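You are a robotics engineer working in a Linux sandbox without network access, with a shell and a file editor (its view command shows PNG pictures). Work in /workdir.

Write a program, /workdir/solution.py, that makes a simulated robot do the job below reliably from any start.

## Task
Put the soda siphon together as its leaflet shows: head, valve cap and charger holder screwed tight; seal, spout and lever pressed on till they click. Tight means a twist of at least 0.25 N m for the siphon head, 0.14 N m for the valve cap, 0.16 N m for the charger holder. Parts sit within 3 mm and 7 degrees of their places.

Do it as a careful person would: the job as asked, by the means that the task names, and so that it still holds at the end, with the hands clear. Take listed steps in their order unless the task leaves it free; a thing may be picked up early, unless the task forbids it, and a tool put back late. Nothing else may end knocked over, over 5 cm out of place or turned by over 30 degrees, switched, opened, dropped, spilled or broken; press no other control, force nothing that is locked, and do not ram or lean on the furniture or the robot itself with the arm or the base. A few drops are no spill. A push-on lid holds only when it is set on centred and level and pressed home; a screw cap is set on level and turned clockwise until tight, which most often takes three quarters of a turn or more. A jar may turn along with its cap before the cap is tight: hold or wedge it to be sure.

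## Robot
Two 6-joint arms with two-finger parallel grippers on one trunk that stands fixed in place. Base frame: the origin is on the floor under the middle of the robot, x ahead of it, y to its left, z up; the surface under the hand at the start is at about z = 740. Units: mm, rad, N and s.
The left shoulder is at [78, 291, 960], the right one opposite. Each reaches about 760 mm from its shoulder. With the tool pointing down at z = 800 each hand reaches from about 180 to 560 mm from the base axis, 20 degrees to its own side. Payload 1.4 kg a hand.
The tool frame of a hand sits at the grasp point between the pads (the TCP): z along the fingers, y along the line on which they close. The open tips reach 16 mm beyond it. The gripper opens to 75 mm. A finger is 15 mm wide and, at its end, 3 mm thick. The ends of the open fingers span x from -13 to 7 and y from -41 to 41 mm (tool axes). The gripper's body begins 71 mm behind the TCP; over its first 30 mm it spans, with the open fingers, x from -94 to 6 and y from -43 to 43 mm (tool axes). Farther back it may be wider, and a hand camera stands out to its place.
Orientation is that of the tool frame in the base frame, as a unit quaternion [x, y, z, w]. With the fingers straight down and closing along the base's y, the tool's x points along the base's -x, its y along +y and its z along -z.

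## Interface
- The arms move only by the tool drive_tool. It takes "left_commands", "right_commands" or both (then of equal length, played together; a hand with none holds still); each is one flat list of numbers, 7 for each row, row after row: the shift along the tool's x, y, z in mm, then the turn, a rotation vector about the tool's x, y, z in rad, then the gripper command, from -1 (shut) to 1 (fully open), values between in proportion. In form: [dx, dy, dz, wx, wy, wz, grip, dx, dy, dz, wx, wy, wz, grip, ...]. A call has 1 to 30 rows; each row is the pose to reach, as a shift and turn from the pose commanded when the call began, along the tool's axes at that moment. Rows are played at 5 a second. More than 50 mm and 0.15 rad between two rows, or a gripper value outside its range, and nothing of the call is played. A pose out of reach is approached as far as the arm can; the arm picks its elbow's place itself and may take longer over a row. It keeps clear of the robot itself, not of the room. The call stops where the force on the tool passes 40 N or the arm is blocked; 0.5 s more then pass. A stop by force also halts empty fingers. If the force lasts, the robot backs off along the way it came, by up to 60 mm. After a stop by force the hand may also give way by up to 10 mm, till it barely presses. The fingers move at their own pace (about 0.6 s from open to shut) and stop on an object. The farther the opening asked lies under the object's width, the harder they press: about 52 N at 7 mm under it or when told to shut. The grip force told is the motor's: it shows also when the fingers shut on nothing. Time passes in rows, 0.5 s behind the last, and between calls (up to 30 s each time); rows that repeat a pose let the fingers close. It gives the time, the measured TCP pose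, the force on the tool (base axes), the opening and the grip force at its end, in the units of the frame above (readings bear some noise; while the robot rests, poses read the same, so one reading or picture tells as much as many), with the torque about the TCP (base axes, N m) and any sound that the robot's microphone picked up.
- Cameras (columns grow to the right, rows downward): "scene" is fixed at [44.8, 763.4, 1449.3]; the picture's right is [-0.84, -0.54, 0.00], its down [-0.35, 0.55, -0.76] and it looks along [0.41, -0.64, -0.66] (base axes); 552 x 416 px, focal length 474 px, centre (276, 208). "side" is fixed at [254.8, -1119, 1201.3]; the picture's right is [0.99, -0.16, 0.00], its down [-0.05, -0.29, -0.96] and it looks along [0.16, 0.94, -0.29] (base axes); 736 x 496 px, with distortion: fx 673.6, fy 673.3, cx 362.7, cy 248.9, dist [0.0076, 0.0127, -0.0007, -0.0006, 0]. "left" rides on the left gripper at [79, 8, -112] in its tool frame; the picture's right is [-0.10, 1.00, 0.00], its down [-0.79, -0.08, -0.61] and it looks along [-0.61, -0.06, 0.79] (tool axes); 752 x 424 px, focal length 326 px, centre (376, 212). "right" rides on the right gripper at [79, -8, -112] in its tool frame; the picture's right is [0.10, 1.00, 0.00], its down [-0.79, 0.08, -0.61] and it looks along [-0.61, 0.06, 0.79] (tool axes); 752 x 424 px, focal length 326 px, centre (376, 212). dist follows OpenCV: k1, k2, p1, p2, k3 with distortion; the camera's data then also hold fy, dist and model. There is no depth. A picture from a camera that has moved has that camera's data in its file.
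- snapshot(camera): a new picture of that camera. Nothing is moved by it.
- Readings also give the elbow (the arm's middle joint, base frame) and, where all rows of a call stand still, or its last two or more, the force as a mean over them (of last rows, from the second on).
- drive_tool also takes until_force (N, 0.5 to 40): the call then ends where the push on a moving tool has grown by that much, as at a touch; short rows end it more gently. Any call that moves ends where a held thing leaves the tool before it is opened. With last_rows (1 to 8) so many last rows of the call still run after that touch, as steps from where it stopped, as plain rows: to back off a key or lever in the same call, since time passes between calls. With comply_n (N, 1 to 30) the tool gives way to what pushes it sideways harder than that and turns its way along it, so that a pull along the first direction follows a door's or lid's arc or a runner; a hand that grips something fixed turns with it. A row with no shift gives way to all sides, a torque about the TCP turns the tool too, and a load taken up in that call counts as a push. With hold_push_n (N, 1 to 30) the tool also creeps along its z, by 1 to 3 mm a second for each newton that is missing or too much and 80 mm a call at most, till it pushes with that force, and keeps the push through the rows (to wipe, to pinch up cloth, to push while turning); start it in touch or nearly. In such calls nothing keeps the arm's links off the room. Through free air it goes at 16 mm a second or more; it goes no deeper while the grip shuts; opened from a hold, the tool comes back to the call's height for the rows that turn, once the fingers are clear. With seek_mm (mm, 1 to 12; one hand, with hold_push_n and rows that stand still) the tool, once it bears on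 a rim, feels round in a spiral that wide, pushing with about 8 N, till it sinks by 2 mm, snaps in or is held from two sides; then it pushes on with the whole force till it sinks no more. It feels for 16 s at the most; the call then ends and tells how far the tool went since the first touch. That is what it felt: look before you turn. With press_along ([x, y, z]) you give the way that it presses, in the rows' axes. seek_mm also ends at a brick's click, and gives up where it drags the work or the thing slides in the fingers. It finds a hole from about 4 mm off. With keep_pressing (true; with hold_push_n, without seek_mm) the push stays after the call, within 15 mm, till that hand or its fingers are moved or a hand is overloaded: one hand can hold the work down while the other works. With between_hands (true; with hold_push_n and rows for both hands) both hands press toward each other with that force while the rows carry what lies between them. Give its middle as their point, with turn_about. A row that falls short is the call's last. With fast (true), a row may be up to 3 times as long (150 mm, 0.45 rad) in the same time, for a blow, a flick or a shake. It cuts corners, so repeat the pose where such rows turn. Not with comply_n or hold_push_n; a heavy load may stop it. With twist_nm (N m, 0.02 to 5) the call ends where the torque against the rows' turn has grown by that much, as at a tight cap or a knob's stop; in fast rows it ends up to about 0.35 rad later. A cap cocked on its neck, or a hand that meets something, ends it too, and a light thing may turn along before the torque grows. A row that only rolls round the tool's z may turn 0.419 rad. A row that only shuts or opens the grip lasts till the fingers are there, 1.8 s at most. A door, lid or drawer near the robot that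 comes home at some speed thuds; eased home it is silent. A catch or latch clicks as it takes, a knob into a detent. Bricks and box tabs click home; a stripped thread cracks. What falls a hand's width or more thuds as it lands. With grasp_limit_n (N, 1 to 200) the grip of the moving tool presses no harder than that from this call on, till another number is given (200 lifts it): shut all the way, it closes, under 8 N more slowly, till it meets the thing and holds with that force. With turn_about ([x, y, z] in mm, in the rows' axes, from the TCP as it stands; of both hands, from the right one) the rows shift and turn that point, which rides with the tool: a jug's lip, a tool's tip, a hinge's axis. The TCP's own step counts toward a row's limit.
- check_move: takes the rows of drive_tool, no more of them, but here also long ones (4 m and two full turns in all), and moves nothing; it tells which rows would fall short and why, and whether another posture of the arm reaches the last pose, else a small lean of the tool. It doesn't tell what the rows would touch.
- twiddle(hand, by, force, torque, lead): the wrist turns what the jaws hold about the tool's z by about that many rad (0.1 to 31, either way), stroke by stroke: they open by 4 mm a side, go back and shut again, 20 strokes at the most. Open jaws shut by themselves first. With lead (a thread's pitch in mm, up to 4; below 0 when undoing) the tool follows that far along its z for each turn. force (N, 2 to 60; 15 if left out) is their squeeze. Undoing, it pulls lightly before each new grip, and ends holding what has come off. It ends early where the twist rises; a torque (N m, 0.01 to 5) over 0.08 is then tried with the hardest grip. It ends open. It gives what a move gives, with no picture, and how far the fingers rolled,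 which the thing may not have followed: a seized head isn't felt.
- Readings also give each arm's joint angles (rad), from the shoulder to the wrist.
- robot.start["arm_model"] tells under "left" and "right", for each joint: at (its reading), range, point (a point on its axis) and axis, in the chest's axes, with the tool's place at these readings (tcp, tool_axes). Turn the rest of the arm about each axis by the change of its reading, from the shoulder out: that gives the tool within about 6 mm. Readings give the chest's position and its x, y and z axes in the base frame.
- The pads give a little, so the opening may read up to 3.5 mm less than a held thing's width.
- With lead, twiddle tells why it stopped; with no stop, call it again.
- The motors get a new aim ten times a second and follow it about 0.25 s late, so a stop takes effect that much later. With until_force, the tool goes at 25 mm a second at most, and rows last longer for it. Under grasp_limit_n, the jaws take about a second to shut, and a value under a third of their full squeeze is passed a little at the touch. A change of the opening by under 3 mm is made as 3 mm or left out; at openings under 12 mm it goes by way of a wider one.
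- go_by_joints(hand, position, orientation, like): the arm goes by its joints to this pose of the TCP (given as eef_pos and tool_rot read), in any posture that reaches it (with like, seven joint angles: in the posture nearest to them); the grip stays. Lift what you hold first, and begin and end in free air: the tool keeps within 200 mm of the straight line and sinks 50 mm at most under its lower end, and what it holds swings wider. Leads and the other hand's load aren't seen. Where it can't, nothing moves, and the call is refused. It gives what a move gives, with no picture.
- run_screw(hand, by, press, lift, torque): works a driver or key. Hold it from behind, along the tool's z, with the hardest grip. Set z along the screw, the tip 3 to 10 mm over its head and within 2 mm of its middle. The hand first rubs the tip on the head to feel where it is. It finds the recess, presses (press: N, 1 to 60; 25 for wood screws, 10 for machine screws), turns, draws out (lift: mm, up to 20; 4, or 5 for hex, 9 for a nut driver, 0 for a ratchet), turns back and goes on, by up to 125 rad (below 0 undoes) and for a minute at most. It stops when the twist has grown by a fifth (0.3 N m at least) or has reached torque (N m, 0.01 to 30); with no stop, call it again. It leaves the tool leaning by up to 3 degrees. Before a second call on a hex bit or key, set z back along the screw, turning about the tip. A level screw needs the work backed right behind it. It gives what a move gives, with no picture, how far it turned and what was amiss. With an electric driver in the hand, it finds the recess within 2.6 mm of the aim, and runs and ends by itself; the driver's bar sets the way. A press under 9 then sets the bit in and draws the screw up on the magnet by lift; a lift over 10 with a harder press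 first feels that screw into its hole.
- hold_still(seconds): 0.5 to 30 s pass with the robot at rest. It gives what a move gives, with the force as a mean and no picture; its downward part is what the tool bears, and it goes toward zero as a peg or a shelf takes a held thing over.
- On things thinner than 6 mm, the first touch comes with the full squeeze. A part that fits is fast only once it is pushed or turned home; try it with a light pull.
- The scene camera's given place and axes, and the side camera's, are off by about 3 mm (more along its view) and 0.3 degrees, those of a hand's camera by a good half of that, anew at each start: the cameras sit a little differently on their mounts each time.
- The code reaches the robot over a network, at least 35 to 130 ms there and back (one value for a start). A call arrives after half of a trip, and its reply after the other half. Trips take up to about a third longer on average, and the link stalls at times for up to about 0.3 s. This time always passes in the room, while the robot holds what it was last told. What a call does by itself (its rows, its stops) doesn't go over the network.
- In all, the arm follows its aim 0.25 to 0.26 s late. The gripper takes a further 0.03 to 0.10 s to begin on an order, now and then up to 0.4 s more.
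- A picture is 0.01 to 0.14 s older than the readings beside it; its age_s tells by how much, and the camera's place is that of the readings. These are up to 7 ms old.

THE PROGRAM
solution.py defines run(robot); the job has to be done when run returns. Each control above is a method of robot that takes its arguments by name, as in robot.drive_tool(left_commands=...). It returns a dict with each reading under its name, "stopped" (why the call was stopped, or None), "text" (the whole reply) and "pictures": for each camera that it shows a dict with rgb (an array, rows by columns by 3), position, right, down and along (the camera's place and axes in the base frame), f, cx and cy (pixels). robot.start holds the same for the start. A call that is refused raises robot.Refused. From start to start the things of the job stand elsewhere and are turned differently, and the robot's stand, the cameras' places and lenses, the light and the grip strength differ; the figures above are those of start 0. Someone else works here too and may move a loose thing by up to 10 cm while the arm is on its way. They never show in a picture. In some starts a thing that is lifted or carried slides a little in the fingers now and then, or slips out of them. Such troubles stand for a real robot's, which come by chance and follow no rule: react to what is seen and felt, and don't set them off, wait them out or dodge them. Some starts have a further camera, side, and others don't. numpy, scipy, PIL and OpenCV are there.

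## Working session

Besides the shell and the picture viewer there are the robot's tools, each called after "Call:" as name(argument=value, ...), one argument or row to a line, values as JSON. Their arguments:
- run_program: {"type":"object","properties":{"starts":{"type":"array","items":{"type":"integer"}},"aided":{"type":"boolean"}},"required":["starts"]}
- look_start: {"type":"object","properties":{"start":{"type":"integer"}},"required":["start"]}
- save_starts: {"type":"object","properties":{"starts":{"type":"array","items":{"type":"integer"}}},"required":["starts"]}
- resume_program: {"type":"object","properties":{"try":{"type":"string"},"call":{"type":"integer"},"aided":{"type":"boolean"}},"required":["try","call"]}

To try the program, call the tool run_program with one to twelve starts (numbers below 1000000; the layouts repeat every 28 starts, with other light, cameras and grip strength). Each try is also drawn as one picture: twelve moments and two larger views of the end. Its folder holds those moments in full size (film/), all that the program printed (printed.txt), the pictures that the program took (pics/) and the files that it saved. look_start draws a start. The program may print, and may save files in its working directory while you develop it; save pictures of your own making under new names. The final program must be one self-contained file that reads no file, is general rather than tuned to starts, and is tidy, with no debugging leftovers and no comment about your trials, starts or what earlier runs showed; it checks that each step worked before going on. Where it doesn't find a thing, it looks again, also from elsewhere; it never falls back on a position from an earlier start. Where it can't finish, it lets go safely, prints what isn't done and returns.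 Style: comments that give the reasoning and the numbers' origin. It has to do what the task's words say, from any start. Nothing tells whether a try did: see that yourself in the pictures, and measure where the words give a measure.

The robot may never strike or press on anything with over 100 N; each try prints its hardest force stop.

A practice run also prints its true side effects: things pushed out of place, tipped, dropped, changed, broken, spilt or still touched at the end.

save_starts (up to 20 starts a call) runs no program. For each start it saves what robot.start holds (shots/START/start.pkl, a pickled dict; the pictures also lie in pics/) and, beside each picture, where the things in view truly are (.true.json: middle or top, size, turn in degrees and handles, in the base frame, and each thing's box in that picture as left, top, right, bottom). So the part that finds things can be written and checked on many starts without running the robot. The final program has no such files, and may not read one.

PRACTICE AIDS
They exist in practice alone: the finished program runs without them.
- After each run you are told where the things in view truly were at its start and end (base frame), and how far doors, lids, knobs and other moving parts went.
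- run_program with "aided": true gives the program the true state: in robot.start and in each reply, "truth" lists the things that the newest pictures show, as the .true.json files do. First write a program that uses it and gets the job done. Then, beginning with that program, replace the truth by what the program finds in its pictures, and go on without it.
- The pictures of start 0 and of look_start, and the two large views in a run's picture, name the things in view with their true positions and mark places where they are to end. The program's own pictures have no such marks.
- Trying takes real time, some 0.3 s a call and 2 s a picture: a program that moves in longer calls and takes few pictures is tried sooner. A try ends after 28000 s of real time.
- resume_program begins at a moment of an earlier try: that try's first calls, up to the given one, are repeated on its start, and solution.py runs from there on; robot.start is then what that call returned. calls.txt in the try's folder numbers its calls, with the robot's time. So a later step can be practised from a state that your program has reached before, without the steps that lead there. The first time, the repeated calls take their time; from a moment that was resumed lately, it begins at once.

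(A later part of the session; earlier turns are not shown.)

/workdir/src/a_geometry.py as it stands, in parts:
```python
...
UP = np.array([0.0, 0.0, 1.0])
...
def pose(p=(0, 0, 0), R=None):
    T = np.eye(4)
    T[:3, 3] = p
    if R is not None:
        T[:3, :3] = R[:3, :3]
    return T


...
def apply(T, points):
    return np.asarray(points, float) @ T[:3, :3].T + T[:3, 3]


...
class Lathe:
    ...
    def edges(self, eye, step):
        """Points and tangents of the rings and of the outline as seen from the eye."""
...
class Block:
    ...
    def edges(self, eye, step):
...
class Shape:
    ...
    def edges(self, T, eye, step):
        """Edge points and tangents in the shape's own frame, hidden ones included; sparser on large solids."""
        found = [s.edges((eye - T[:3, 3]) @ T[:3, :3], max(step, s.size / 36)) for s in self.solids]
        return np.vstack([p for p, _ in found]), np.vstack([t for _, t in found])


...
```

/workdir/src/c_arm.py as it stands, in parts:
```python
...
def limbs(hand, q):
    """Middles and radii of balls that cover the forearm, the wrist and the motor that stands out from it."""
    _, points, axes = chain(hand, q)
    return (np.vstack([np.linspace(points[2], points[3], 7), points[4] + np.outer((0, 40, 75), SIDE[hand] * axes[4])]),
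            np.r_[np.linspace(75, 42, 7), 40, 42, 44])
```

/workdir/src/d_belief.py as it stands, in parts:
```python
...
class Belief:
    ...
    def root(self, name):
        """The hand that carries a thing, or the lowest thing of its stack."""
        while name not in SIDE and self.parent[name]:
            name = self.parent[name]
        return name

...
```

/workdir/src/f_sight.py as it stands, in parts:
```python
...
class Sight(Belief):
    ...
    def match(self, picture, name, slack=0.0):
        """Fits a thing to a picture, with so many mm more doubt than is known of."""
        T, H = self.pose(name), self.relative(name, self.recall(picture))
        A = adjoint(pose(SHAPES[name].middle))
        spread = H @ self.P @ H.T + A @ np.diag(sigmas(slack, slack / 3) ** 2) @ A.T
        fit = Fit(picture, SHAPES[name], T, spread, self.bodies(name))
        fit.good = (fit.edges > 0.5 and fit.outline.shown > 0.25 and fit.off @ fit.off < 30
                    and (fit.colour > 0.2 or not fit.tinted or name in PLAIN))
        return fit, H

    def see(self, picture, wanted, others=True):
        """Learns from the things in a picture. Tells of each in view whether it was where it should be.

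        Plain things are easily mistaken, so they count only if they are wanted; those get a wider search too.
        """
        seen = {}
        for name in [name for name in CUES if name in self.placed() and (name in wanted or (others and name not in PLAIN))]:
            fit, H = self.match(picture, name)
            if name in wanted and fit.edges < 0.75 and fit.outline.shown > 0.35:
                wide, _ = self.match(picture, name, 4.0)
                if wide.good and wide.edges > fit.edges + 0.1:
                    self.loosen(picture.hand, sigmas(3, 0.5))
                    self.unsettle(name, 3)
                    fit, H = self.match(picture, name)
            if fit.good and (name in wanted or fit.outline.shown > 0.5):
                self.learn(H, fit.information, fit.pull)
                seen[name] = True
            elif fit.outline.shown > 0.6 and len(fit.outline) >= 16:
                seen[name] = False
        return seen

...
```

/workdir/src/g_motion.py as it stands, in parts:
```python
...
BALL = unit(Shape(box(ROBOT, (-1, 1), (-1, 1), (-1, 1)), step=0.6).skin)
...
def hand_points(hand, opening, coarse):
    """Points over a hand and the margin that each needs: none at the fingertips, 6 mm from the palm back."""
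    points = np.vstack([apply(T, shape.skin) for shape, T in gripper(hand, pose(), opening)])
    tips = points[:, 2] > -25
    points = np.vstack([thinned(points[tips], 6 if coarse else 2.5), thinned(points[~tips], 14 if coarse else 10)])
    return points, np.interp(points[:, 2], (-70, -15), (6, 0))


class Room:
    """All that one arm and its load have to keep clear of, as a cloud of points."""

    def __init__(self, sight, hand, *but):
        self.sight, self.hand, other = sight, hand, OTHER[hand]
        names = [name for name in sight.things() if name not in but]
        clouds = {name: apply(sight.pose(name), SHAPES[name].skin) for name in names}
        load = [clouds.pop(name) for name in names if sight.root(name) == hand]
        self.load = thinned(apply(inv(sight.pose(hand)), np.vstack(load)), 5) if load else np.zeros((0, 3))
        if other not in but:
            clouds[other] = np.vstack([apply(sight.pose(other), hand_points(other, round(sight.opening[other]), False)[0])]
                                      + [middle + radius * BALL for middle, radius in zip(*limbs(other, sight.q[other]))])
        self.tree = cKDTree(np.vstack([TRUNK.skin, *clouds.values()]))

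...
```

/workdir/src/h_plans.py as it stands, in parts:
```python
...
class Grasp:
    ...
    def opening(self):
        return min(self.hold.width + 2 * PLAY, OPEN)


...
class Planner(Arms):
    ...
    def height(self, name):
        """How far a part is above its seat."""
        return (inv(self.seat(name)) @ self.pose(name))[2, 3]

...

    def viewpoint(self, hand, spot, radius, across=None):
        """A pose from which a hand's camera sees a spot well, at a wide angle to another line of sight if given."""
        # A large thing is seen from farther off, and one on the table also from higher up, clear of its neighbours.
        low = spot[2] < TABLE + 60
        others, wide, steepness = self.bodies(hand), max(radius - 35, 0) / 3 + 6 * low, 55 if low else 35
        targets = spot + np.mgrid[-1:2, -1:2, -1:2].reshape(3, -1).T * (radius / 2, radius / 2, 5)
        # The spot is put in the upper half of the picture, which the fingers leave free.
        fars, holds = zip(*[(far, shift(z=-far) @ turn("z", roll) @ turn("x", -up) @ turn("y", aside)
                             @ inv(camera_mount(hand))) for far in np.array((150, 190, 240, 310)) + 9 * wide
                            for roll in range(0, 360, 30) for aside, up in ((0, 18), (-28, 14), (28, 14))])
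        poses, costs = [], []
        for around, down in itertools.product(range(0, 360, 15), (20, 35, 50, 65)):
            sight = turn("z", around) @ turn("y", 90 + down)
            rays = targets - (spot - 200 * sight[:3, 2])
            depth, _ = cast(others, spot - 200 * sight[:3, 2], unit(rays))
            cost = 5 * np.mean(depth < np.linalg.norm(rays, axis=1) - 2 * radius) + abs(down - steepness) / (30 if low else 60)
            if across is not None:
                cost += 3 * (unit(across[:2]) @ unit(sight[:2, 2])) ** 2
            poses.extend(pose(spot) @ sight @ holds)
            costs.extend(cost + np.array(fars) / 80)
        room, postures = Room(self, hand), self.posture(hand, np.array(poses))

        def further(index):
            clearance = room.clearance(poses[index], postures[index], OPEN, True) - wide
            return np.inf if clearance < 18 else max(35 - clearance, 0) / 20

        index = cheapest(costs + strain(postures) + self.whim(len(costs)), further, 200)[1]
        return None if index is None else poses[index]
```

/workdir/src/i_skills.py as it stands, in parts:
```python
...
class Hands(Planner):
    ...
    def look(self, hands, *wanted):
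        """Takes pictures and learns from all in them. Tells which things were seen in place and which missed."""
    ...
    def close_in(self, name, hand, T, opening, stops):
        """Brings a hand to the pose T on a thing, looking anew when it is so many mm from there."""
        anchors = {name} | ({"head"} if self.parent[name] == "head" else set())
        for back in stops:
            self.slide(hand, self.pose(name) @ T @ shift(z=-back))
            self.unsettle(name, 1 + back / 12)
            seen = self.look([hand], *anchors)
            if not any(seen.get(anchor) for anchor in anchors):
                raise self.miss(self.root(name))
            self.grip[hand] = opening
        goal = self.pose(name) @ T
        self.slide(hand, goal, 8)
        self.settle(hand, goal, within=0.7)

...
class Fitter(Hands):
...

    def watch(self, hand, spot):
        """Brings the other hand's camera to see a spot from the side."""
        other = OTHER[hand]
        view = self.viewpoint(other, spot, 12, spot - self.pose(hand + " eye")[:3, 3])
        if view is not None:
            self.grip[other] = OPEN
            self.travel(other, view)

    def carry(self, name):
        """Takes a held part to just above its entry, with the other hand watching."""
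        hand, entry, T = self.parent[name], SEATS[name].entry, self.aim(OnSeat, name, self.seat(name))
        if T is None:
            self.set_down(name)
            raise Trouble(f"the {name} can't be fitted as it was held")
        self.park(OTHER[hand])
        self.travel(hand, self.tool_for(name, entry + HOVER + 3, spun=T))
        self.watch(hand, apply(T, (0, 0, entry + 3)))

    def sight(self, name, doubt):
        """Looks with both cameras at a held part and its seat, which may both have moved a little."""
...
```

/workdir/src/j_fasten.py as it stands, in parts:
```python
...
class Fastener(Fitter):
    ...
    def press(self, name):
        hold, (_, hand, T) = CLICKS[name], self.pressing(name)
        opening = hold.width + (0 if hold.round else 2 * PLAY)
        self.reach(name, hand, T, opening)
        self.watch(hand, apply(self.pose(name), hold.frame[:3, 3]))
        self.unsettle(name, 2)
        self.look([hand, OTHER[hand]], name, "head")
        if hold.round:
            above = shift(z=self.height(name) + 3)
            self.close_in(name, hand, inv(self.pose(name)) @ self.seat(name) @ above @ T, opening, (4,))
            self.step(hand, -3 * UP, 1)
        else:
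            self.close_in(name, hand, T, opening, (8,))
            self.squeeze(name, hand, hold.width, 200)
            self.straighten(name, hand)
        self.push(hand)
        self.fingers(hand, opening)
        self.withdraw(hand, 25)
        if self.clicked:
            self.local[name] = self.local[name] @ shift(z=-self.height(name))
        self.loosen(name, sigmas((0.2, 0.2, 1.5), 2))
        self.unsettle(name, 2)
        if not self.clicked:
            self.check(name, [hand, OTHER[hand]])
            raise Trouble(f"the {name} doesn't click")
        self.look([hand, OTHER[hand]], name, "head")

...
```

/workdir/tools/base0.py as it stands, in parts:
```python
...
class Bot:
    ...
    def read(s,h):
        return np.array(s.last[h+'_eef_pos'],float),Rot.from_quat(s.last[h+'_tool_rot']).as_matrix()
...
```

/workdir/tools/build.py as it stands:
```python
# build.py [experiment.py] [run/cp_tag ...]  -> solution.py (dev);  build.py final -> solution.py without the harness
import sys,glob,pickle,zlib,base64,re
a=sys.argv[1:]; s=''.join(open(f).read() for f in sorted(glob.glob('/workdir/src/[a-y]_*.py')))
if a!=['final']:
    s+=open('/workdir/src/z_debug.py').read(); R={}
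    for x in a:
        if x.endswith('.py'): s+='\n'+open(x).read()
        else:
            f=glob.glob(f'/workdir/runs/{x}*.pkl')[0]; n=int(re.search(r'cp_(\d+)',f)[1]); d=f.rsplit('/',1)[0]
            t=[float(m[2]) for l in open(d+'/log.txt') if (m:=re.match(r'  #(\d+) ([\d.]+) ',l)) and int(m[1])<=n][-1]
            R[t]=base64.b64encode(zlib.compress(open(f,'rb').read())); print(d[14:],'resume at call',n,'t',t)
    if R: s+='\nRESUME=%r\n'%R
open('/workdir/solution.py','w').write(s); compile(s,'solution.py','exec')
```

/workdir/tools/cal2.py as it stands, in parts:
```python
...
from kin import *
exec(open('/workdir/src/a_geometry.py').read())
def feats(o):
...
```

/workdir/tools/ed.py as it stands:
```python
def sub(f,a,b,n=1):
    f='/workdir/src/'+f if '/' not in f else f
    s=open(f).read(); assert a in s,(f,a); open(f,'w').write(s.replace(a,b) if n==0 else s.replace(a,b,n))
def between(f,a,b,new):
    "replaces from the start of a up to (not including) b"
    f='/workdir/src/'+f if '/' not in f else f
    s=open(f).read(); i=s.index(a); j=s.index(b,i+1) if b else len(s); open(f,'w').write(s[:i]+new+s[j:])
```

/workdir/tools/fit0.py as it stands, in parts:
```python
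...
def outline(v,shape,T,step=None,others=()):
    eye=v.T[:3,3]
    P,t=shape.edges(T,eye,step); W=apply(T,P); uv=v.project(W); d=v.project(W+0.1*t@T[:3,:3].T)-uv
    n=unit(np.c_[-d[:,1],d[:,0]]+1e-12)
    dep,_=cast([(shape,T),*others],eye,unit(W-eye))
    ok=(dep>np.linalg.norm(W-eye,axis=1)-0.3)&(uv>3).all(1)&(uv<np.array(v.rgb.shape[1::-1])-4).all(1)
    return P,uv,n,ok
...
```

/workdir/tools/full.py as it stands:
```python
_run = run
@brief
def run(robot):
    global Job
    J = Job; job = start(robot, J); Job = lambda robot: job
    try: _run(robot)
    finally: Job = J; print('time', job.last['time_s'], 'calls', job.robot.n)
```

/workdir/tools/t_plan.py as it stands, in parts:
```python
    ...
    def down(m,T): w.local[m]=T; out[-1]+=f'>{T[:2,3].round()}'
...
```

View /workdir/view/a.png

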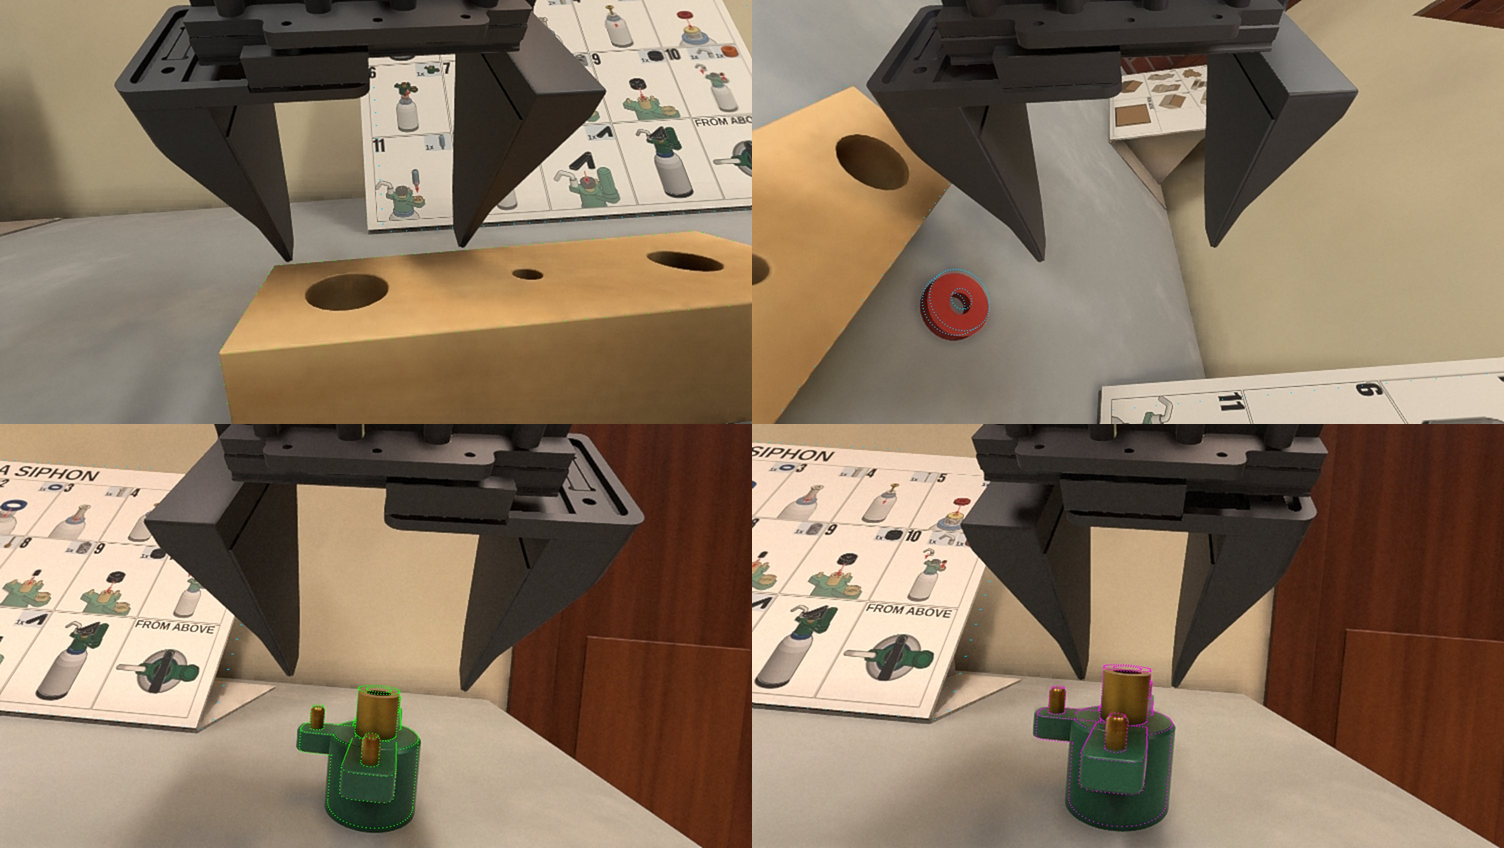

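```bash
cd /workdir; python - <<'E'
exec(open('/workdir/tools/ed.py').read())
sub('g_motion.py','''    """All that one arm and its load have to keep clear of, as a cloud of points."""

    def __init__(self, sight, hand, *but):''','''    """All that one arm and its load have to keep clear of, as a cloud of points. The other may yet sink by drop."""

    def __init__(self, sight, hand, *but, drop=0):''')
between('g_motion.py','            clouds[other] = np.vstack(','        self.tree =','''            arm = np.vstack([apply(sight.pose(other), hand_points(other, round(sight.opening[other]), False)[0])]
                            + [middle + radius * BALL for middle, radius in zip(*limbs(other, sight.q[other]))]
                            + [clouds.pop(name) for name in names if sight.root(name) == other])
            clouds[other] = np.vstack([arm - sunk * UP for sunk in np.linspace(0, drop, math.ceil(drop / 15) + 1)])
''')
sub('h_plans.py','def viewpoint(self, hand, spot, radius, across=None):','def viewpoint(self, hand, spot, radius, across=None, drop=0):')
sub('h_plans.py','room, postures = Room(self, hand), self','room, postures = Room(self, hand, drop=drop), self')
f='i_skills.py'
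sub(f,'''    def watch(self, hand, spot):
        """Brings the other hand's camera to see a spot from the side."""''','''    def watch(self, hand, spot, drop):
        """Brings the other hand's camera to see a spot from the side, leaving this hand room to go down."""''')
sub(f,'spot - self.pose(hand + " eye")[:3, 3])\n        if view','spot - self.pose(hand + " eye")[:3, 3], drop)\n        if view')
sub(f,'self.watch(hand, apply(T, (0, 0, entry + 3)))','self.watch(hand, apply(T, (0, 0, entry + 3)), self.height(name))')
sub('j_fasten.py','self.watch(hand, apply(self.pose(name), hold.frame[:3, 3]))','self.watch(hand, apply(self.pose(name), hold.frame[:3, 3]), 25)')
sub(f,'''            seen = self.look([hand], *anchors)
            if not any(seen.get(anchor) for anchor in anchors):
                raise''','''            seen = self.look([hand], *anchors)
            if {seen[anchor] for anchor in anchors if anchor in seen} == {False}:
                raise''')
sub('f_sight.py','''        fit.good = (fit.edges > 0.5 and fit.outline.shown > 0.25 and fit.off @ fit.off < 30''','''        fit.visible = fit.outline.shown > 0.25 or len(fit.outline) >= 30
        fit.good = (fit.edges > 0.5 and fit.visible and fit.off @ fit.off < 30''')
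sub('f_sight.py','fit.edges < 0.75 and fit.outline.shown > 0.35:','fit.edges < 0.75 and fit.visible:')
sub('a_geometry.py','''s.edges((eye - T[:3, 3]) @ T[:3, :3], max(step, s.size / 36))''','''s.edges((eye - T[:3, 3]) @ T[:3, :3], max(step, s.size / 36))''')
E
grep -n "vivid" src/*.py; python tools/build.py tools/full.py; cat tools/fake.py | head -60
```

```text
src/e_pictures.py:38:        self.colours, self.vivid, self.pale, self.bare = {}, None, None, None
src/e_pictures.py:48:        self.vivid = hsv[..., 1] > 0.5
# a kinematic stand-in for planning tests: perfect arms, things where the truth says
exec(open('/workdir/tools/lib.py').read())
from truth import truth
def world(s,cls=None):
    class F(cls or Job):
        def is_table(self,spot,r): return True
    self=F.__new__(F); Sight.__init__(self); self.grip=dict.fromkeys(SIDE,OPEN); self.floor=TABLE; self.held=dict.fromkeys(SIDE); self.album=[]; self.setbacks=0; self.chance=np.random.default_rng(0); self.clicked=False; self.seated=set(); self.done=[]; self.strayed=set()
    for h in SIDE: T=aimed(h,*PARKED); self.note(h,T,joints(h,T))
    t=truth(s); self.vacant=PLACES[...,0]>200
    for m in list(SH)+['block','leaflet']:
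        tt=t.get(SH.get(m,{'block':'draining block'}.get(m,m)))
        if not tt: continue
        x,y=tt['centre'][:2]; a=tt['yaw']; tilt=RESTS[m][0]
        if m=='leaflet': self.add(m,None,shift(x,y,TABLE)@turn('z',a+90)@shift(x=-67),np.zeros((6,6))); continue
        if m=='spout': tilt,a=-92,a+177
        if m=='lever': tilt=-90
        if m in('sleeve','charger') and tt['tilt']>45: tilt=RESTS[m][1]
        self.add(m,None,resting(m,tilt,x,y,a),np.zeros((6,6)))
    return self
def load(cp,cls=None):
    import glob
    run,tag=cp.split('/'); n,d=pickle.load(open(sorted(glob.glob(f'/workdir/runs/{run}*/cp_{tag}.pkl'))[0],'rb'))
    self=world(0,cls); self.__dict__.update(d); self.vacant=d.get('top',self.vacant); self.held={h:g and Hold(**g) for h,g in self.held.items()}; return self
def why(w,name):
    rooms,kinds=w.rooms(),families(name)
    here,seat=OnTable(w,rooms,name,w.pose(name),kinds),OnSeat(w,rooms,name,w.seat(name),kinds)
    print(name,len(kinds),'families')
    for r,h in enumerate(SIDE):
        for k,f in enumerate(kinds):
            if np.isfinite(here.rough[r,k]+seat.rough[r,k]): print(h,k,f.hold.frame[:3,3],'lean',round(angle(f.poses[0][:3,2],-UP)),'c',round(f.cost,1),'low',seat.low[seat.starts[k]].round(1),'rough',here.rough[r,k].round(1),seat.rough[r,k].round(1),'best',round(here.best(h,k)[0],1),round(seat.best(h,k)[0],1))
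def replies(run):
    import glob
    f=open(glob.glob(f'/workdir/runs/{run}*/calls.pkl')[0],'rb'); out={}
    try:
        while True: n,k,kw,r=pickle.load(f); out[n]=r
    except EOFError: return out
def picture(w,run,n):
    "the picture of call n, developed by the belief w"
    import glob
    d=glob.glob(f'/workdir/runs/{run}*')[0]; R=replies(run); w.take(R[max(k for k in R if k<n)]); hand=pickle.load(open(f'{d}/o{n:04d}.pkl','rb'))[0]
    return w.develop(hand,dict(rgb=np.array(Image.open(f'{d}/r{n:04d}.png').convert('RGB')),f=326.2,cx=376,cy=212))
def draw(w,pic,names=None,k=1):
    w.recall(pic); im=cv2.resize(pic.rgb,None,fx=k,fy=k,interpolation=cv2.INTER_CUBIC)
    for m in names or w.things():
        for u in Outline(pic,SHAPES[m],w.pose(m),w.bodies(m)).uv*k+(k-1)/2: cv2.circle(im,(int(u[0]*16),int(u[1]*16)),10,(255,0,255),-1,cv2.LINE_AA,4)
    return im[::-1,::-1]
def verbose(w):
    m0=w.match
    def match(p,name,slack=0.):
        f,H=m0(p,name,slack); print('  match',p.hand,name,slack,'n',len(f.outline),'shown %.2f edges %.2f col %.2f off2 %.1f'%(f.outline.shown,f.edges,f.colour,f.off@f.off),f.good,gap(w.pose(name),f.T)*(1,1,1,57,57,57)); return f,H
    w.match=match
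def staged(s,upto,spot=None):
    "layout s with the bottle moved and all parts before upto fitted"
    w=world(s); r=w.rooms(); k=families('bottle'); here=OnTable(w,r,'bottle',w.pose('bottle'),k)
    for spot in [spot] if spot else itertools.islice(w.free_spots('bottle',45),4):
        if transfer(here,OnTable(w,r,'bottle',shift(*spot,TABLE),k)): w.local['bottle']=shift(*spot,TABLE); break
    for m in SEATS:
        if m==upto: break
        w.add(m,SEATS[m].parent,SEATS[m].T,np.zeros((6,6))); w.seated.add(m); w.done.append(m)
    return w
```

```bash
cd /workdir; python - <<'E'
exec(open('/workdir/tools/ed.py').read())
sub('e_pictures.py','self.colours, self.vivid, self.pale, self.bare = {}, None, None, None','self.colours, self.pale, self.bare = {}, None, None')
sub('e_pictures.py','        self.vivid = hsv[..., 1] > 0.5\n','')
E
python tools/build.py tools/full.py
(while true; do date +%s | tr '\n' ' '; free -m | awk '/Mem/{printf "used %s avail %s ",$3,$7}'; ps -eo rss,comm | awk '/python/{printf "%d ",$1/1024}'; echo; sleep 15; done > /tmp/mem.log 2>&1 &)
```

```text
(no output)
```

Call:
run_program(
  starts=[2884,2886,2887,2888,2889,2890,2891,2892,2893,2894],
  aided=true,
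)

```text
start 2884: the program ran to its end; ended at 1687 s after 991 calls; force stops 0; side effects: sf spring on the floor; sf spout is still touched; picture: runs/045_start2884/film.png
truly, at the start (base frame, mm): siphon bottle middle [414.0, 175.0, 832.0], turned -50.0 degrees; neck collar middle [268.0, 306.0, 744.0], turned 5.0 degrees; level sleeve middle [406.0, 418.0, 754.0], turned 26.0 degrees; riser tube middle [625.0, 243.0, 750.0], turned 33.0 degrees; neck gasket middle [377.0, 481.0, 743.0], turned -98.0 degrees; valve piston middle [412.0, -286.0, 758.0], turned -124.0 degrees; valve spring middle [593.0, 129.0, 746.0], turned 56.0 degrees; gas charger middle [307.0, 192.0, 772.0], turned -24.0 degrees; siphon head middle [495.0, -74.0, 771.0], turned 64.0 degrees; valve cap middle [370.0, -206.0, 747.0], turned -4.0 degrees; inlet seal middle [483.0, -239.0, 745.0], turned -167.0 degrees; charger holder middle [367.0, 54.0, 756.0], turned 75.0 degrees; siphon spout middle [320.0, -51.0, 747.0], turned -79.0 degrees; siphon lever middle [299.0, -182.0, 749.0], turned 74.0 degrees; draining block middle [526.0, 340.0, 759.0], turned -90.0 degrees
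truly, at the end (base frame, mm): siphon bottle middle [429.0, 177.0, 832.0], turned -62.0 degrees; neck collar middle [430.0, 176.0, 902.0], turned 89.0 degrees; level sleeve middle [430.0, 177.0, 898.0], turned 23.0 degrees; riser tube middle [430.0, 176.0, 846.0], turned 65.0 degrees; neck gasket middle [429.0, 177.0, 934.0], turned 120.0 degrees; valve piston middle [429.0, 177.0, 969.0], turned -157.0 degrees; valve spring middle [21.0, 293.0, 6.0], turned 64.0 degrees; gas charger middle [307.0, 192.0, 772.0], turned -24.0 degrees; siphon head middle [434.0, 189.0, 942.0], turned 25.0 degrees; valve cap middle [429.0, 177.0, 971.0], turned 32.0 degrees; inlet seal middle [483.0, -239.0, 745.0], turned -167.0 degrees; charger holder middle [367.0, 54.0, 756.0], turned 75.0 degrees; siphon spout middle [321.0, 417.0, 1024.0], turned 120.0 degrees; siphon lever middle [299.0, -182.0, 749.0], turned 74.0 degrees; draining block middle [526.0, 340.0, 759.0], turned -90.0 degrees; leaflet middle [802.0, 77.0, 873.0], turned -89.0 degrees
Setback: the cap doesn't go in.
Setback: the left arm can't reach where it should.
Setback: the spout can't be set down.
Setback: the spout can't be set down.
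Setback: the spout can't be set down.
Setback: the spout can't be set down.
Setback: the spout can't be set down.
Setback: the spout can't be set down.
Not done: spout, seal, charger, holder, lever
Setback: the spout can't be set down.
Setback: the spout can't be set down.
Setback: the spout can't be set down.
Setback: the spout can't be set down.
Setback: the spout can't be set down.
Setback: the spout can't be set down.
Setback: the spout can't be set down.
Not done: taking the hands clear.
time 1686.5 calls 991

start 2886: the program ran to its end; ended at 2880 s after 1770 calls; force stops 0; side effects: sf spring on the floor; picture: runs/045_start2886/film.png
truly, at the start (base frame, mm): siphon bottle middle [377.0, 214.0, 832.0], turned 6.0 degrees; neck collar middle [549.0, 60.0, 744.0], turned 171.0 degrees; level sleeve middle [498.0, 459.0, 769.0], turned 82.0 degrees; riser tube middle [658.0, 155.0, 750.0], turned 10.0 degrees; neck gasket middle [564.0, 167.0, 743.0], turned 59.0 degrees; valve piston middle [442.0, 118.0, 758.0], turned 33.0 degrees; valve spring middle [468.0, 207.0, 746.0], turned 140.0 degrees; gas charger middle [533.0, 218.0, 772.0], turned -16.0 degrees; siphon head middle [673.0, -82.0, 771.0], turned 172.0 degrees; valve cap middle [323.0, -225.0, 747.0], turned -36.0 degrees; inlet seal middle [611.0, -172.0, 745.0], turned -133.0 degrees; charger holder middle [550.0, -123.0, 756.0], turned 167.0 degrees; siphon spout middle [460.0, 48.0, 747.0], turned -93.0 degrees; siphon lever middle [333.0, -91.0, 749.0], turned 85.0 degrees
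truly, at the end (base frame, mm): siphon bottle middle [336.0, 150.0, 832.0], turned -120.0 degrees; neck collar middle [335.0, 149.0, 902.0], turned 58.0 degrees; level sleeve middle [335.0, 150.0, 898.0], turned 52.0 degrees; riser tube middle [336.0, 151.0, 846.0], turned -137.0 degrees; neck gasket middle [336.0, 151.0, 934.0], turned 159.0 degrees; valve spring middle [-992.0, 78.0, 6.0], turned 149.0 degrees; gas charger middle [316.0, 198.0, 983.0], turned 43.0 degrees; siphon head middle [324.0, 155.0, 942.0], turned 112.0 degrees; valve cap middle [336.0, 150.0, 971.0], turned -143.0 degrees; inlet seal middle [316.0, 198.0, 956.0], turned -68.0 degrees; charger holder middle [316.0, 198.0, 988.0], turned 177.0 degrees; siphon spout middle [359.0, 95.0, 970.0], turned 114.0 degrees; siphon lever middle [338.0, 151.0, 973.0], turned 113.0 degrees; draining block middle [576.0, 390.0, 759.0], turned -90.0 degrees
Setback: the sleeve isn't where it was.
Setback: the seal doesn't sit as it should.
Setback: the seal doesn't go in.
The siphon is put together.
time 2880.3 calls 1770

start 2887: the program ran to its end; ended at 171 s after 75 calls; force stops 0; side effects: sf bottle is still touched; picture: runs/045_start2887/film.png
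truly, at the start (base frame, mm): siphon bottle middle [605.0, 203.0, 832.0], turned 122.0 degrees; neck collar middle [450.0, 470.0, 744.0], turned 38.0 degrees; level sleeve middle [373.0, 455.0, 769.0], turned 174.0 degrees; riser tube middle [426.0, 222.0, 750.0], turned -44.0 degrees; neck gasket middle [667.0, 449.0, 743.0], turned 153.0 degrees; valve piston middle [700.0, 101.0, 758.0], turned -125.0 degrees; valve spring middle [317.0, 50.0, 746.0], turned 180.0 degrees; gas charger middle [317.0, 111.0, 772.0], turned 67.0 degrees; siphon head middle [472.0, 85.0, 771.0], turned 66.0 degrees; valve cap middle [506.0, -65.0, 747.0], turned 46.0 degrees; inlet seal middle [306.0, 194.0, 745.0], turned 24.0 degrees; charger holder middle [663.0, -96.0, 756.0], turned 49.0 degrees; siphon spout middle [375.0, 5.0, 747.0], turned -75.0 degrees; siphon lever middle [418.0, -119.0, 749.0], turned 104.0 degrees; draining block middle [576.0, 390.0, 759.0], turned -90.0 degrees
truly, at the end (base frame, mm): siphon bottle middle [334.0, -135.0, 859.0], turned 121.0 degrees; neck collar middle [450.0, 470.0, 744.0], turned 38.0 degrees; level sleeve middle [373.0, 455.0, 769.0], turned 174.0 degrees; riser tube middle [426.0, 222.0, 750.0], turned -44.0 degrees; neck gasket middle [667.0, 449.0, 743.0], turned 153.0 degrees; valve piston middle [700.0, 101.0, 758.0], turned -125.0 degrees; valve spring middle [317.0, 50.0, 746.0], turned 180.0 degrees; gas charger middle [317.0, 111.0, 772.0], turned 67.0 degrees; siphon head middle [472.0, 85.0, 771.0], turned 66.0 degrees; valve cap middle [506.0, -65.0, 747.0], turned 46.0 degrees; inlet seal middle [306.0, 194.0, 745.0], turned 24.0 degrees; charger holder middle [663.0, -96.0, 756.0], turned 49.0 degrees; siphon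 spout middle [375.0, 5.0, 747.0], turned -75.0 degrees; siphon lever middle [418.0, -119.0, 749.0], turned 104.0 degrees
Setback: the bottle doesn't come down on the table.
Setback: the bottle can't be set down.
Setback: the bottle can't be set down.
Setback: the bottle can't be set down.
Setback: the bottle can't be set down.
Setback: the bottle can't be set down.
Setback: the bottle can't be set down.
Not done: collar, sleeve, riser, gasket, head, piston, spring, cap, spout, seal, charger, holder, lever
Setback: the bottle can't be set down.
Setback: the bottle can't be set down.
Setback: the bottle can't be set down.
Setback: the bottle can't be set down.
Setback: the bottle can't be set down.
Setback: the bottle can't be set down.
Setback: the bottle can't be set down.
Not done: taking the hands clear.
time 171.1 calls 75

start 2888: the program ran to its end; ended at 1161 s after 704 calls; force stops 0; side effects: sf riser on the floor; sf gasket on the floor; picture: runs/045_start2888/film.png
truly, at the start (base frame, mm): siphon bottle middle [531.0, 369.0, 832.0], turned -89.0 degrees; neck collar middle [695.0, 14.0, 744.0], turned 150.0 degrees; level sleeve middle [699.0, 339.0, 769.0], turned -46.0 degrees; riser tube middle [461.0, 208.0, 750.0], turned -71.0 degrees; neck gasket middle [414.0, 222.0, 743.0], turned -98.0 degrees; valve piston middle [578.0, 93.0, 758.0], turned 129.0 degrees; valve spring middle [412.0, 110.0, 746.0], turned -10.0 degrees; gas charger middle [692.0, -52.0, 772.0], turned 104.0 degrees; siphon head middle [552.0, -18.0, 771.0], turned -126.0 degrees; valve cap middle [516.0, 122.0, 747.0], turned 25.0 degrees; inlet seal middle [463.0, -36.0, 745.0], turned 105.0 degrees; charger holder middle [678.0, -285.0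, 756.0], turned -108.0 degrees; siphon spout middle [510.0, -177.0, 747.0], turned -100.0 degrees; siphon lever middle [379.0, -176.0, 749.0], turned 105.0 degrees; draining block middle [626.0, 240.0, 759.0], turned -90.0 degrees
truly, at the end (base frame, mm): siphon bottle middle [442.0, -295.0, 783.0], turned -168.0 degrees; neck collar middle [466.0, -404.0, 773.0], turned 4.0 degrees; level sleeve middle [462.0, -384.0, 782.0], turned -173.0 degrees; riser tube middle [442.0, -680.0, 10.0], turned 178.0 degrees; neck gasket middle [447.0, -590.0, 16.0], turned -166.0 degrees; valve piston middle [578.0, 93.0, 758.0], turned 129.0 degrees; valve spring middle [412.0, 110.0, 746.0], turned -10.0 degrees; gas charger middle [692.0, -52.0, 772.0], turned 104.0 degrees; siphon head middle [419.0, 207.0, 771.0], turned -118.0 degrees; valve cap middle [516.0, 122.0, 747.0], turned 25.0 degrees; inlet seal middle [463.0, -36.0, 745.0], turned 105.0 degrees; charger holder middle [678.0, -285.0, 756.0], turned -108.0 degrees; siphon spout middle [510.0, -177.0, 747.0], turned -100.0 degrees; siphon lever middle [211.0, -118.0, 55.0], turned 14.0 degrees; walnut fudge bar middle [526.0, 610.0, 748.0], turned 4.0 degrees
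Setback: the head has turned in the fingers.
Setback: the head has turned in the fingers.
Setback: the head doesn't go in.
Setback: the bottle is nowhere to be seen.
Setback: the bottle is nowhere to be seen.
Setback: the bottle is nowhere to be seen.
Setback: the bottle is nowhere to be seen.
Not done: head, piston, spring, cap, spout, seal, charger, holder, lever
time 1161.3 calls 704

start 2889: the program ran to its end; ended at 1852 s after 942 calls; force stops 0; side effects: sf spring is still touched; picture: runs/045_start2889/film.png
truly, at the start (base frame, mm): siphon bottle middle [497.0, 18.0, 832.0], turned -52.0 degrees; neck collar middle [287.0, -110.0, 744.0], turned -72.0 degrees; level sleeve middle [522.0, 326.0, 769.0], turned 156.0 degrees; riser tube middle [277.0, 89.0, 750.0], turned 174.0 degrees; neck gasket middle [445.0, 253.0, 743.0], turned 34.0 degrees; valve piston middle [598.0, -449.0, 758.0], turned -7.0 degrees; valve spring middle [519.0, -445.0, 746.0], turned -22.0 degrees; gas charger middle [331.0, 226.0, 772.0], turned 172.0 degrees; siphon head middle [621.0, -276.0, 771.0], turned 83.0 degrees; valve cap middle [361.0, -357.0, 747.0], turned -2.0 degrees; inlet seal middle [352.0, -35.0, 745.0], turned -65.0 degrees; charger holder middle [438.0, -355.0, 756.0], turned 125.0 degrees; siphon spout middle [371.0, -265.0, 747.0], turned -71.0 degrees; siphon lever middle [288.0, -244.0, 749.0], turned 108.0 degrees; draining block middle [522.0, 221.0, 759.0], turned -96.0 degrees; walnut fudge bar middle [426.0, 560.0, 748.0], turned 4.0 degrees
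truly, at the end (base frame, mm): siphon bottle middle [379.0, 99.0, 832.0], turned -59.0 degrees; neck collar middle [379.0, 98.0, 902.0], turned -146.0 degrees; level sleeve middle [379.0, 98.0, 898.0], turned -172.0 degrees; riser tube middle [378.0, 98.0, 846.0], turned -166.0 degrees; neck gasket middle [378.0, 99.0, 934.0], turned 118.0 degrees; valve piston middle [378.0, 98.0, 969.0], turned 34.0 degrees; valve spring middle [89.0, 25.0, 100.0], turned -74.0 degrees; gas charger middle [370.0, 231.0, 749.0], turned 97.0 degrees; siphon head middle [370.0, 108.0, 942.0], turned 91.0 degrees; valve cap middle [361.0, -357.0, 747.0], turned -2.0 degrees; inlet seal middle [352.0, -35.0, 745.0], turned -65.0 degrees; charger holder middle [438.0, -355.0, 756.0], turned 125.0 degrees; siphon spout middle [371.0, -265.0, 747.0], turned -71.0 degrees; siphon lever middle [288.0, -244.0, 749.0], turned 108.0 degrees; walnut fudge bar middle [426.0, 560.0, 748.0], turned 4.0 degrees; brown mailer right inner wall middle [384.0, 689.0, 741.0], turned to 0.0 degrees (shut 90.0, open 0.0)
truly, parts that move: brown mailer right inner wall turns from 90 (shut) to 0 (open) degrees: 0 at the start, 0 to 0 on the way, 0 at the end
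Setback: the spring doesn't sit as it should.
Setback: the bottle isn't where it was.
Setback: there is no way to take the spring.
Setback: there is no way to take the spring.
Setback: the spring is nowhere to be seen.
Setback: the spring is nowhere to be seen.
Setback: the spring is nowhere to be seen.
Not done: spring, cap, spout, seal, charger, holder, lever
time 1851.7 calls 942

start 2890: the program ran to its end; ended at 2462 s after 1376 calls; force stops 0; side effects: none; picture: runs/045_start2890/film.png
truly, at the start (base frame, mm): siphon bottle middle [680.0, 222.0, 832.0], turned 76.0 degrees; neck collar middle [365.0, 308.0, 744.0], turned 157.0 degrees; level sleeve middle [476.0, 94.0, 769.0], turned -118.0 degrees; riser tube middle [480.0, 321.0, 750.0], turned 162.0 degrees; neck gasket middle [603.0, 373.0, 743.0], turned 35.0 degrees; valve piston middle [416.0, 115.0, 758.0], turned 71.0 degrees; valve spring middle [404.0, -38.0, 746.0], turned -11.0 degrees; gas charger middle [520.0, -50.0, 772.0], turned -9.0 degrees; siphon head middle [617.0, -202.0, 771.0], turned 107.0 degrees; valve cap middle [339.0, 20.0, 747.0], turned -1.0 degrees; inlet seal middle [647.0, 72.0, 745.0], turned 137.0 degrees; charger holder middle [525.0, -323.0, 756.0], turned 167.0 degrees; siphon spout middle [472.0, -126.0, 747.0], turned -100.0 degrees; siphon lever middle [402.0, -257.0, 749.0], turned 68.0 degrees; draining block middle [576.0, 240.0, 759.0], turned -90.0 degrees
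truly, at the end (base frame, mm): siphon bottle middle [352.0, -116.0, 832.0], turned 64.0 degrees; neck collar middle [352.0, -116.0, 902.0], turned 32.0 degrees; level sleeve middle [352.0, -116.0, 898.0], turned 168.0 degrees; riser tube middle [352.0, -117.0, 846.0], turned -50.0 degrees; neck gasket middle [351.0, -116.0, 934.0], turned -135.0 degrees; valve piston middle [353.0, -116.0, 969.0], turned 41.0 degrees; valve spring middle [353.0, -116.0, 965.0], turned 128.0 degrees; gas charger middle [361.0, -65.0, 983.0], turned -33.0 degrees; siphon head middle [345.0, -105.0, 942.0], turned 80.0 degrees; valve cap middle [352.0, -116.0, 970.0], turned 8.0 degrees; inlet seal middle [361.0, -65.0, 956.0], turned 117.0 degrees; charger holder middle [361.0, -65.0, 993.0], turned 119.0 degrees; siphon spout middle [342.0, -175.0, 969.0], turned 81.0 degrees; siphon lever middle [402.0, -257.0, 749.0], turned 68.0 degrees; walnut fudge bar middle [476.0, 610.0, 748.0], turned 4.0 degrees; draining block middle [576.0, 240.0, 759.0], turned -90.0 degrees
Setback: the head has turned in the fingers.
Setback: the head has turned in the fingers.
Setback: the right arm was held back.
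Setback: the bottle isn't where it was.
Setback: the spring can't be set down.
Setback: the cap isn't where it was.
Setback: there is no clear way for the right arm.
Setback: the right arm was held back.
Setback: the right arm was held back.
Setback: the right arm was held back.
Setback: the right arm was held back.
Setback: the right arm was held back.
Setback: the right arm was held back.
Setback: the right arm was held back.
Not done: holder, lever
Setback: the right arm was held back.
Setback: the right arm was held back.
Setback: the right arm was held back.
Setback: the right arm was held back.
Setback: the right arm was held back.
Setback: the right arm was held back.
Setback: the right arm was held back.
Not done: taking the hands clear.
time 2462.3 calls 1376

start 2891: the program ran to its end; ended at 2041 s after 1379 calls; force stops 0; side effects: none; picture: runs/045_start2891/film.png
truly, at the start (base frame, mm): siphon bottle middle [643.0, 29.0, 832.0], turned 132.0 degrees; neck collar middle [376.0, 61.0, 744.0], turned 157.0 degrees; level sleeve middle [556.0, 201.0, 769.0], turned -173.0 degrees; riser tube middle [726.0, 267.0, 750.0], turned -171.0 degrees; neck gasket middle [515.0, 143.0, 743.0], turned -72.0 degrees; valve piston middle [559.0, -116.0, 758.0], turned 28.0 degrees; valve spring middle [466.0, 31.0, 746.0], turned -95.0 degrees; gas charger middle [740.0, -99.0, 772.0], turned -72.0 degrees; siphon head middle [654.0, -147.0, 771.0], turned 66.0 degrees; valve cap middle [479.0, -272.0, 747.0], turned 60.0 degrees; inlet seal middle [514.0, 30.0, 745.0], turned -95.0 degrees; charger holder middle [555.0, -330.0, 756.0], turned 122.0 degrees; siphon spout middle [491.0, -111.0, 747.0], turned -122.0 degrees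; siphon lever middle [401.0, -140.0, 749.0], turned 82.0 degrees
truly, at the end (base frame, mm): siphon bottle middle [390.0, 191.0, 832.0], turned 132.0 degrees; neck collar middle [390.0, 191.0, 902.0], turned -156.0 degrees; level sleeve middle [389.0, 191.0, 898.0], turned 114.0 degrees; riser tube middle [389.0, 191.0, 846.0], turned 169.0 degrees; neck gasket middle [389.0, 192.0, 934.0], turned 80.0 degrees; valve piston middle [390.0, 192.0, 969.0], turned 35.0 degrees; valve spring middle [512.0, -85.0, 746.0], turned -10.0 degrees; gas charger middle [740.0, -99.0, 772.0], turned -72.0 degrees; siphon head middle [377.0, 195.0, 942.0], turned 120.0 degrees; valve cap middle [390.0, 191.0, 975.0], turned 133.0 degrees; inlet seal middle [514.0, 30.0, 745.0], turned -95.0 degrees; charger holder middle [555.0, -330.0, 756.0], turned 122.0 degrees; siphon spout middle [491.0, -111.0, 747.0], turned -122.0 degrees; siphon lever middle [401.0, -140.0, 749.0], turned 82.0 degrees; walnut fudge bar middle [526.0, 610.0, 748.0], turned 4.0 degrees; draining block middle [626.0, 240.0, 759.0], turned -90.0 degrees
Setback: the spring isn't where it was.
Setback: the cap doesn't go in.
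Setback: the cap doesn't go in.
Setback: the left arm was held back.
Setback: the left arm was held back.
Setback: the left arm was held back.
Setback: the cap doesn't go in.
Setback: there is no clear way for the left arm.
Not done: cap, spout, seal, charger, holder, lever
time 2040.8 calls 1379

start 2892: the program ran to its end; ended at 1202 s after 713 calls; force stops 0; side effects: none; picture: runs/045_start2892/film.png
truly, at the start (base frame, mm): siphon bottle middle [659.0, 134.0, 832.0], turned 110.0 degrees; neck collar middle [560.0, 85.0, 744.0], turned 50.0 degrees; level sleeve middle [577.0, -157.0, 769.0], turned 28.0 degrees; riser tube middle [665.0, -119.0, 750.0], turned -125.0 degrees; neck gasket middle [463.0, -137.0, 743.0], turned 51.0 degrees; valve piston middle [230.0, -365.0, 758.0], turned -103.0 degrees; valve spring middle [322.0, -273.0, 746.0], turned 75.0 degrees; gas charger middle [511.0, 34.0, 772.0], turned -83.0 degrees; siphon head middle [596.0, -257.0, 771.0], turned -145.0 degrees; valve cap middle [410.0, -356.0, 747.0], turned 65.0 degrees; inlet seal middle [511.0, -83.0, 745.0], turned 119.0 degrees; charger holder middle [347.0, -65.0, 756.0], turned 141.0 degrees; siphon spout middle [412.0, -8.0, 747.0], turned -139.0 degrees; siphon lever middle [213.0, -184.0, 749.0], turned 52.0 degrees
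truly, at the end (base frame, mm): siphon bottle middle [393.0, -210.0, 832.0], turned 52.0 degrees; neck collar middle [394.0, -210.0, 902.0], turned 45.0 degrees; level sleeve middle [394.0, -210.0, 898.0], turned 6.0 degrees; riser tube middle [394.0, -211.0, 846.0], turned -17.0 degrees; neck gasket middle [395.0, -210.0, 934.0], turned -20.0 degrees; valve piston middle [230.0, -365.0, 758.0], turned -103.0 degrees; valve spring middle [322.0, -273.0, 746.0], turned 75.0 degrees; gas charger middle [511.0, 34.0, 772.0], turned -83.0 degrees; siphon head middle [396.0, -223.0, 942.0], turned -120.0 degrees; valve cap middle [410.0, -356.0, 747.0], turned 65.0 degrees; inlet seal middle [511.0, -83.0, 745.0], turned 119.0 degrees; charger holder middle [347.0, -65.0, 756.0], turned 141.0 degrees; siphon spout middle [412.0, -8.0, 747.0], turned -139.0 degrees; siphon lever middle [213.0, -184.0, 749.0], turned 52.0 degrees
Setback: the gasket doesn't sit as it should.
Setback: the gasket doesn't sit as it should.
Setback: the right arm was held back.
Setback: the right arm was stopped.
Setback: the right arm was held back.
Setback: the right arm was held back.
Setback: the right arm was held back.
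Setback: the right arm was held back.
Setback: the right arm was held back.
Not done: piston, spring, cap, spout, seal, charger, holder, lever
time 1202.1 calls 713

start 2893: the program ran to its end; ended at 2199 s after 1409 calls; force stops 0; side effects: sf nut is still touched; picture: runs/045_start2893/film.png
truly, at the start (base frame, mm): siphon bottle middle [574.0, 187.0, 832.0], turned -92.0 degrees; neck collar middle [324.0, 199.0, 744.0], turned -14.0 degrees; level sleeve middle [485.0, 239.0, 769.0], turned -75.0 degrees; riser tube middle [403.0, 385.0, 750.0], turned -144.0 degrees; neck gasket middle [463.0, 540.0, 743.0], turned -24.0 degrees; valve piston middle [394.0, 35.0, 758.0], turned -179.0 degrees; valve spring middle [333.0, 134.0, 746.0], turned -91.0 degrees; gas charger middle [685.0, 494.0, 772.0], turned 136.0 degrees; siphon head middle [505.0, 2.0, 771.0], turned -93.0 degrees; valve cap middle [551.0, -245.0, 747.0], turned 34.0 degrees; inlet seal middle [489.0, 185.0, 745.0], turned 87.0 degrees; charger holder middle [610.0, -141.0, 756.0], turned 126.0 degrees; siphon spout middle [340.0, 31.0, 747.0], turned -90.0 degrees; siphon lever middle [379.0, -79.0, 749.0], turned 103.0 degrees; draining block middle [576.0, 390.0, 759.0], turned -90.0 degrees
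truly, at the end (base frame, mm): siphon bottle middle [338.0, -229.0, 832.0], turned 170.0 degrees; neck collar middle [337.0, -229.0, 902.0], turned -95.0 degrees; level sleeve middle [338.0, -230.0, 898.0], turned 146.0 degrees; riser tube middle [337.0, -230.0, 846.0], turned -101.0 degrees; neck gasket middle [338.0, -230.0, 934.0], turned 169.0 degrees; valve piston middle [338.0, -229.0, 969.0], turned 80.0 degrees; valve spring middle [319.0, -234.0, 956.0], turned -72.0 degrees; gas charger middle [685.0, 494.0, 772.0], turned 136.0 degrees; siphon head middle [338.0, -242.0, 942.0], turned -133.0 degrees; valve cap middle [339.0, -228.0, 993.0], turned -105.0 degrees; inlet seal middle [489.0, 185.0, 745.0], turned 87.0 degrees; charger holder middle [610.0, -141.0, 756.0], turned 126.0 degrees; siphon spout middle [340.0, 31.0, 747.0], turned -90.0 degrees; siphon lever middle [379.0, -79.0, 749.0], turned 103.0 degrees
Setback: the sleeve has turned in the fingers.
Setback: the sleeve has turned in the fingers.
Setback: the cap doesn't go in.
Setback: the cap has turned in the fingers.
Setback: the cap doesn't come down on the table.
Setback: the cap has turned in the fingers.
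Setback: the cap has turned in the fingers.
Setback: the cap isn't where it was.
Setback: the cap doesn't go in.
Not done: cap, spout, seal, charger, holder, lever
Setback: the cap can't be set down.
Setback: the cap can't be set down.
Setback: the cap can't be set down.
Setback: the cap can't be set down.
Setback: the cap can't be set down.
Setback: the cap can't be set down.
Setback: the cap can't be set down.
Not done: taking the hands clear.
time 2199.1 calls 1409

start 2894: the program ran to its end; ended at 1010 s after 471 calls; force stops 0; side effects: sf filler on the floor; picture: runs/045_start2894/film.png
truly, at the start (base frame, mm): siphon bottle middle [591.0, 180.0, 832.0], turned -60.0 degrees; neck collar middle [651.0, 457.0, 744.0], turned 89.0 degrees; level sleeve middle [519.0, 344.0, 769.0], turned -169.0 degrees; riser tube middle [435.0, 190.0, 750.0], turned -43.0 degrees; neck gasket middle [473.0, 304.0, 743.0], turned 83.0 degrees; valve piston middle [368.0, 368.0, 758.0], turned 152.0 degrees; valve spring middle [388.0, -193.0, 746.0], turned 150.0 degrees; gas charger middle [335.0, 175.0, 772.0], turned -151.0 degrees; siphon head middle [610.0, -16.0, 771.0], turned 52.0 degrees; valve cap middle [515.0, -85.0, 747.0], turned -4.0 degrees; inlet seal middle [348.0, -33.0, 745.0], turned 135.0 degrees; charger holder middle [621.0, -160.0, 756.0], turned 120.0 degrees; siphon spout middle [442.0, 46.0, 747.0], turned -71.0 degrees; siphon lever middle [322.0, -121.0, 749.0], turned 96.0 degrees; draining block middle [576.0, 390.0, 759.0], turned -90.0 degrees
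truly, at the end (base frame, mm): siphon bottle middle [340.0, 49.0, 832.0], turned -59.0 degrees; neck collar middle [341.0, 49.0, 902.0], turned 91.0 degrees; level sleeve middle [-1077.0, 998.0, 14.0], turned -3.0 degrees; riser tube middle [435.0, 190.0, 750.0], turned -43.0 degrees; neck gasket middle [473.0, 304.0, 743.0], turned 83.0 degrees; valve piston middle [368.0, 368.0, 758.0], turned 152.0 degrees; valve spring middle [388.0, -193.0, 746.0], turned 150.0 degrees; gas charger middle [335.0, 175.0, 772.0], turned -151.0 degrees; siphon head middle [610.0, -16.0, 771.0], turned 52.0 degrees; valve cap middle [515.0, -85.0, 747.0], turned -4.0 degrees; inlet seal middle [348.0, -33.0, 745.0], turned 135.0 degrees; charger holder middle [621.0, -160.0, 756.0], turned 120.0 degrees; siphon spout middle [442.0, 46.0, 747.0], turned -71.0 degrees; siphon lever middle [322.0, -121.0, 749.0], turned 96.0 degrees; draining block middle [576.0, 390.0, 759.0], turned -90.0 degrees
Setback: the collar has turned in the fingers.
Setback: the sleeve has turned in the fingers.
Setback: the sleeve is nowhere to be seen.
Setback: the sleeve is nowhere to be seen.
Setback: the sleeve is nowhere to be seen.
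Setback: the sleeve is nowhere to be seen.
Setback: the sleeve is nowhere to be seen.
Setback: the sleeve is nowhere to be seen.
Not done: sleeve, riser, gasket, head, piston, spring, cap, spout, seal, charger, holder, lever
time 1010.5 calls 471
```

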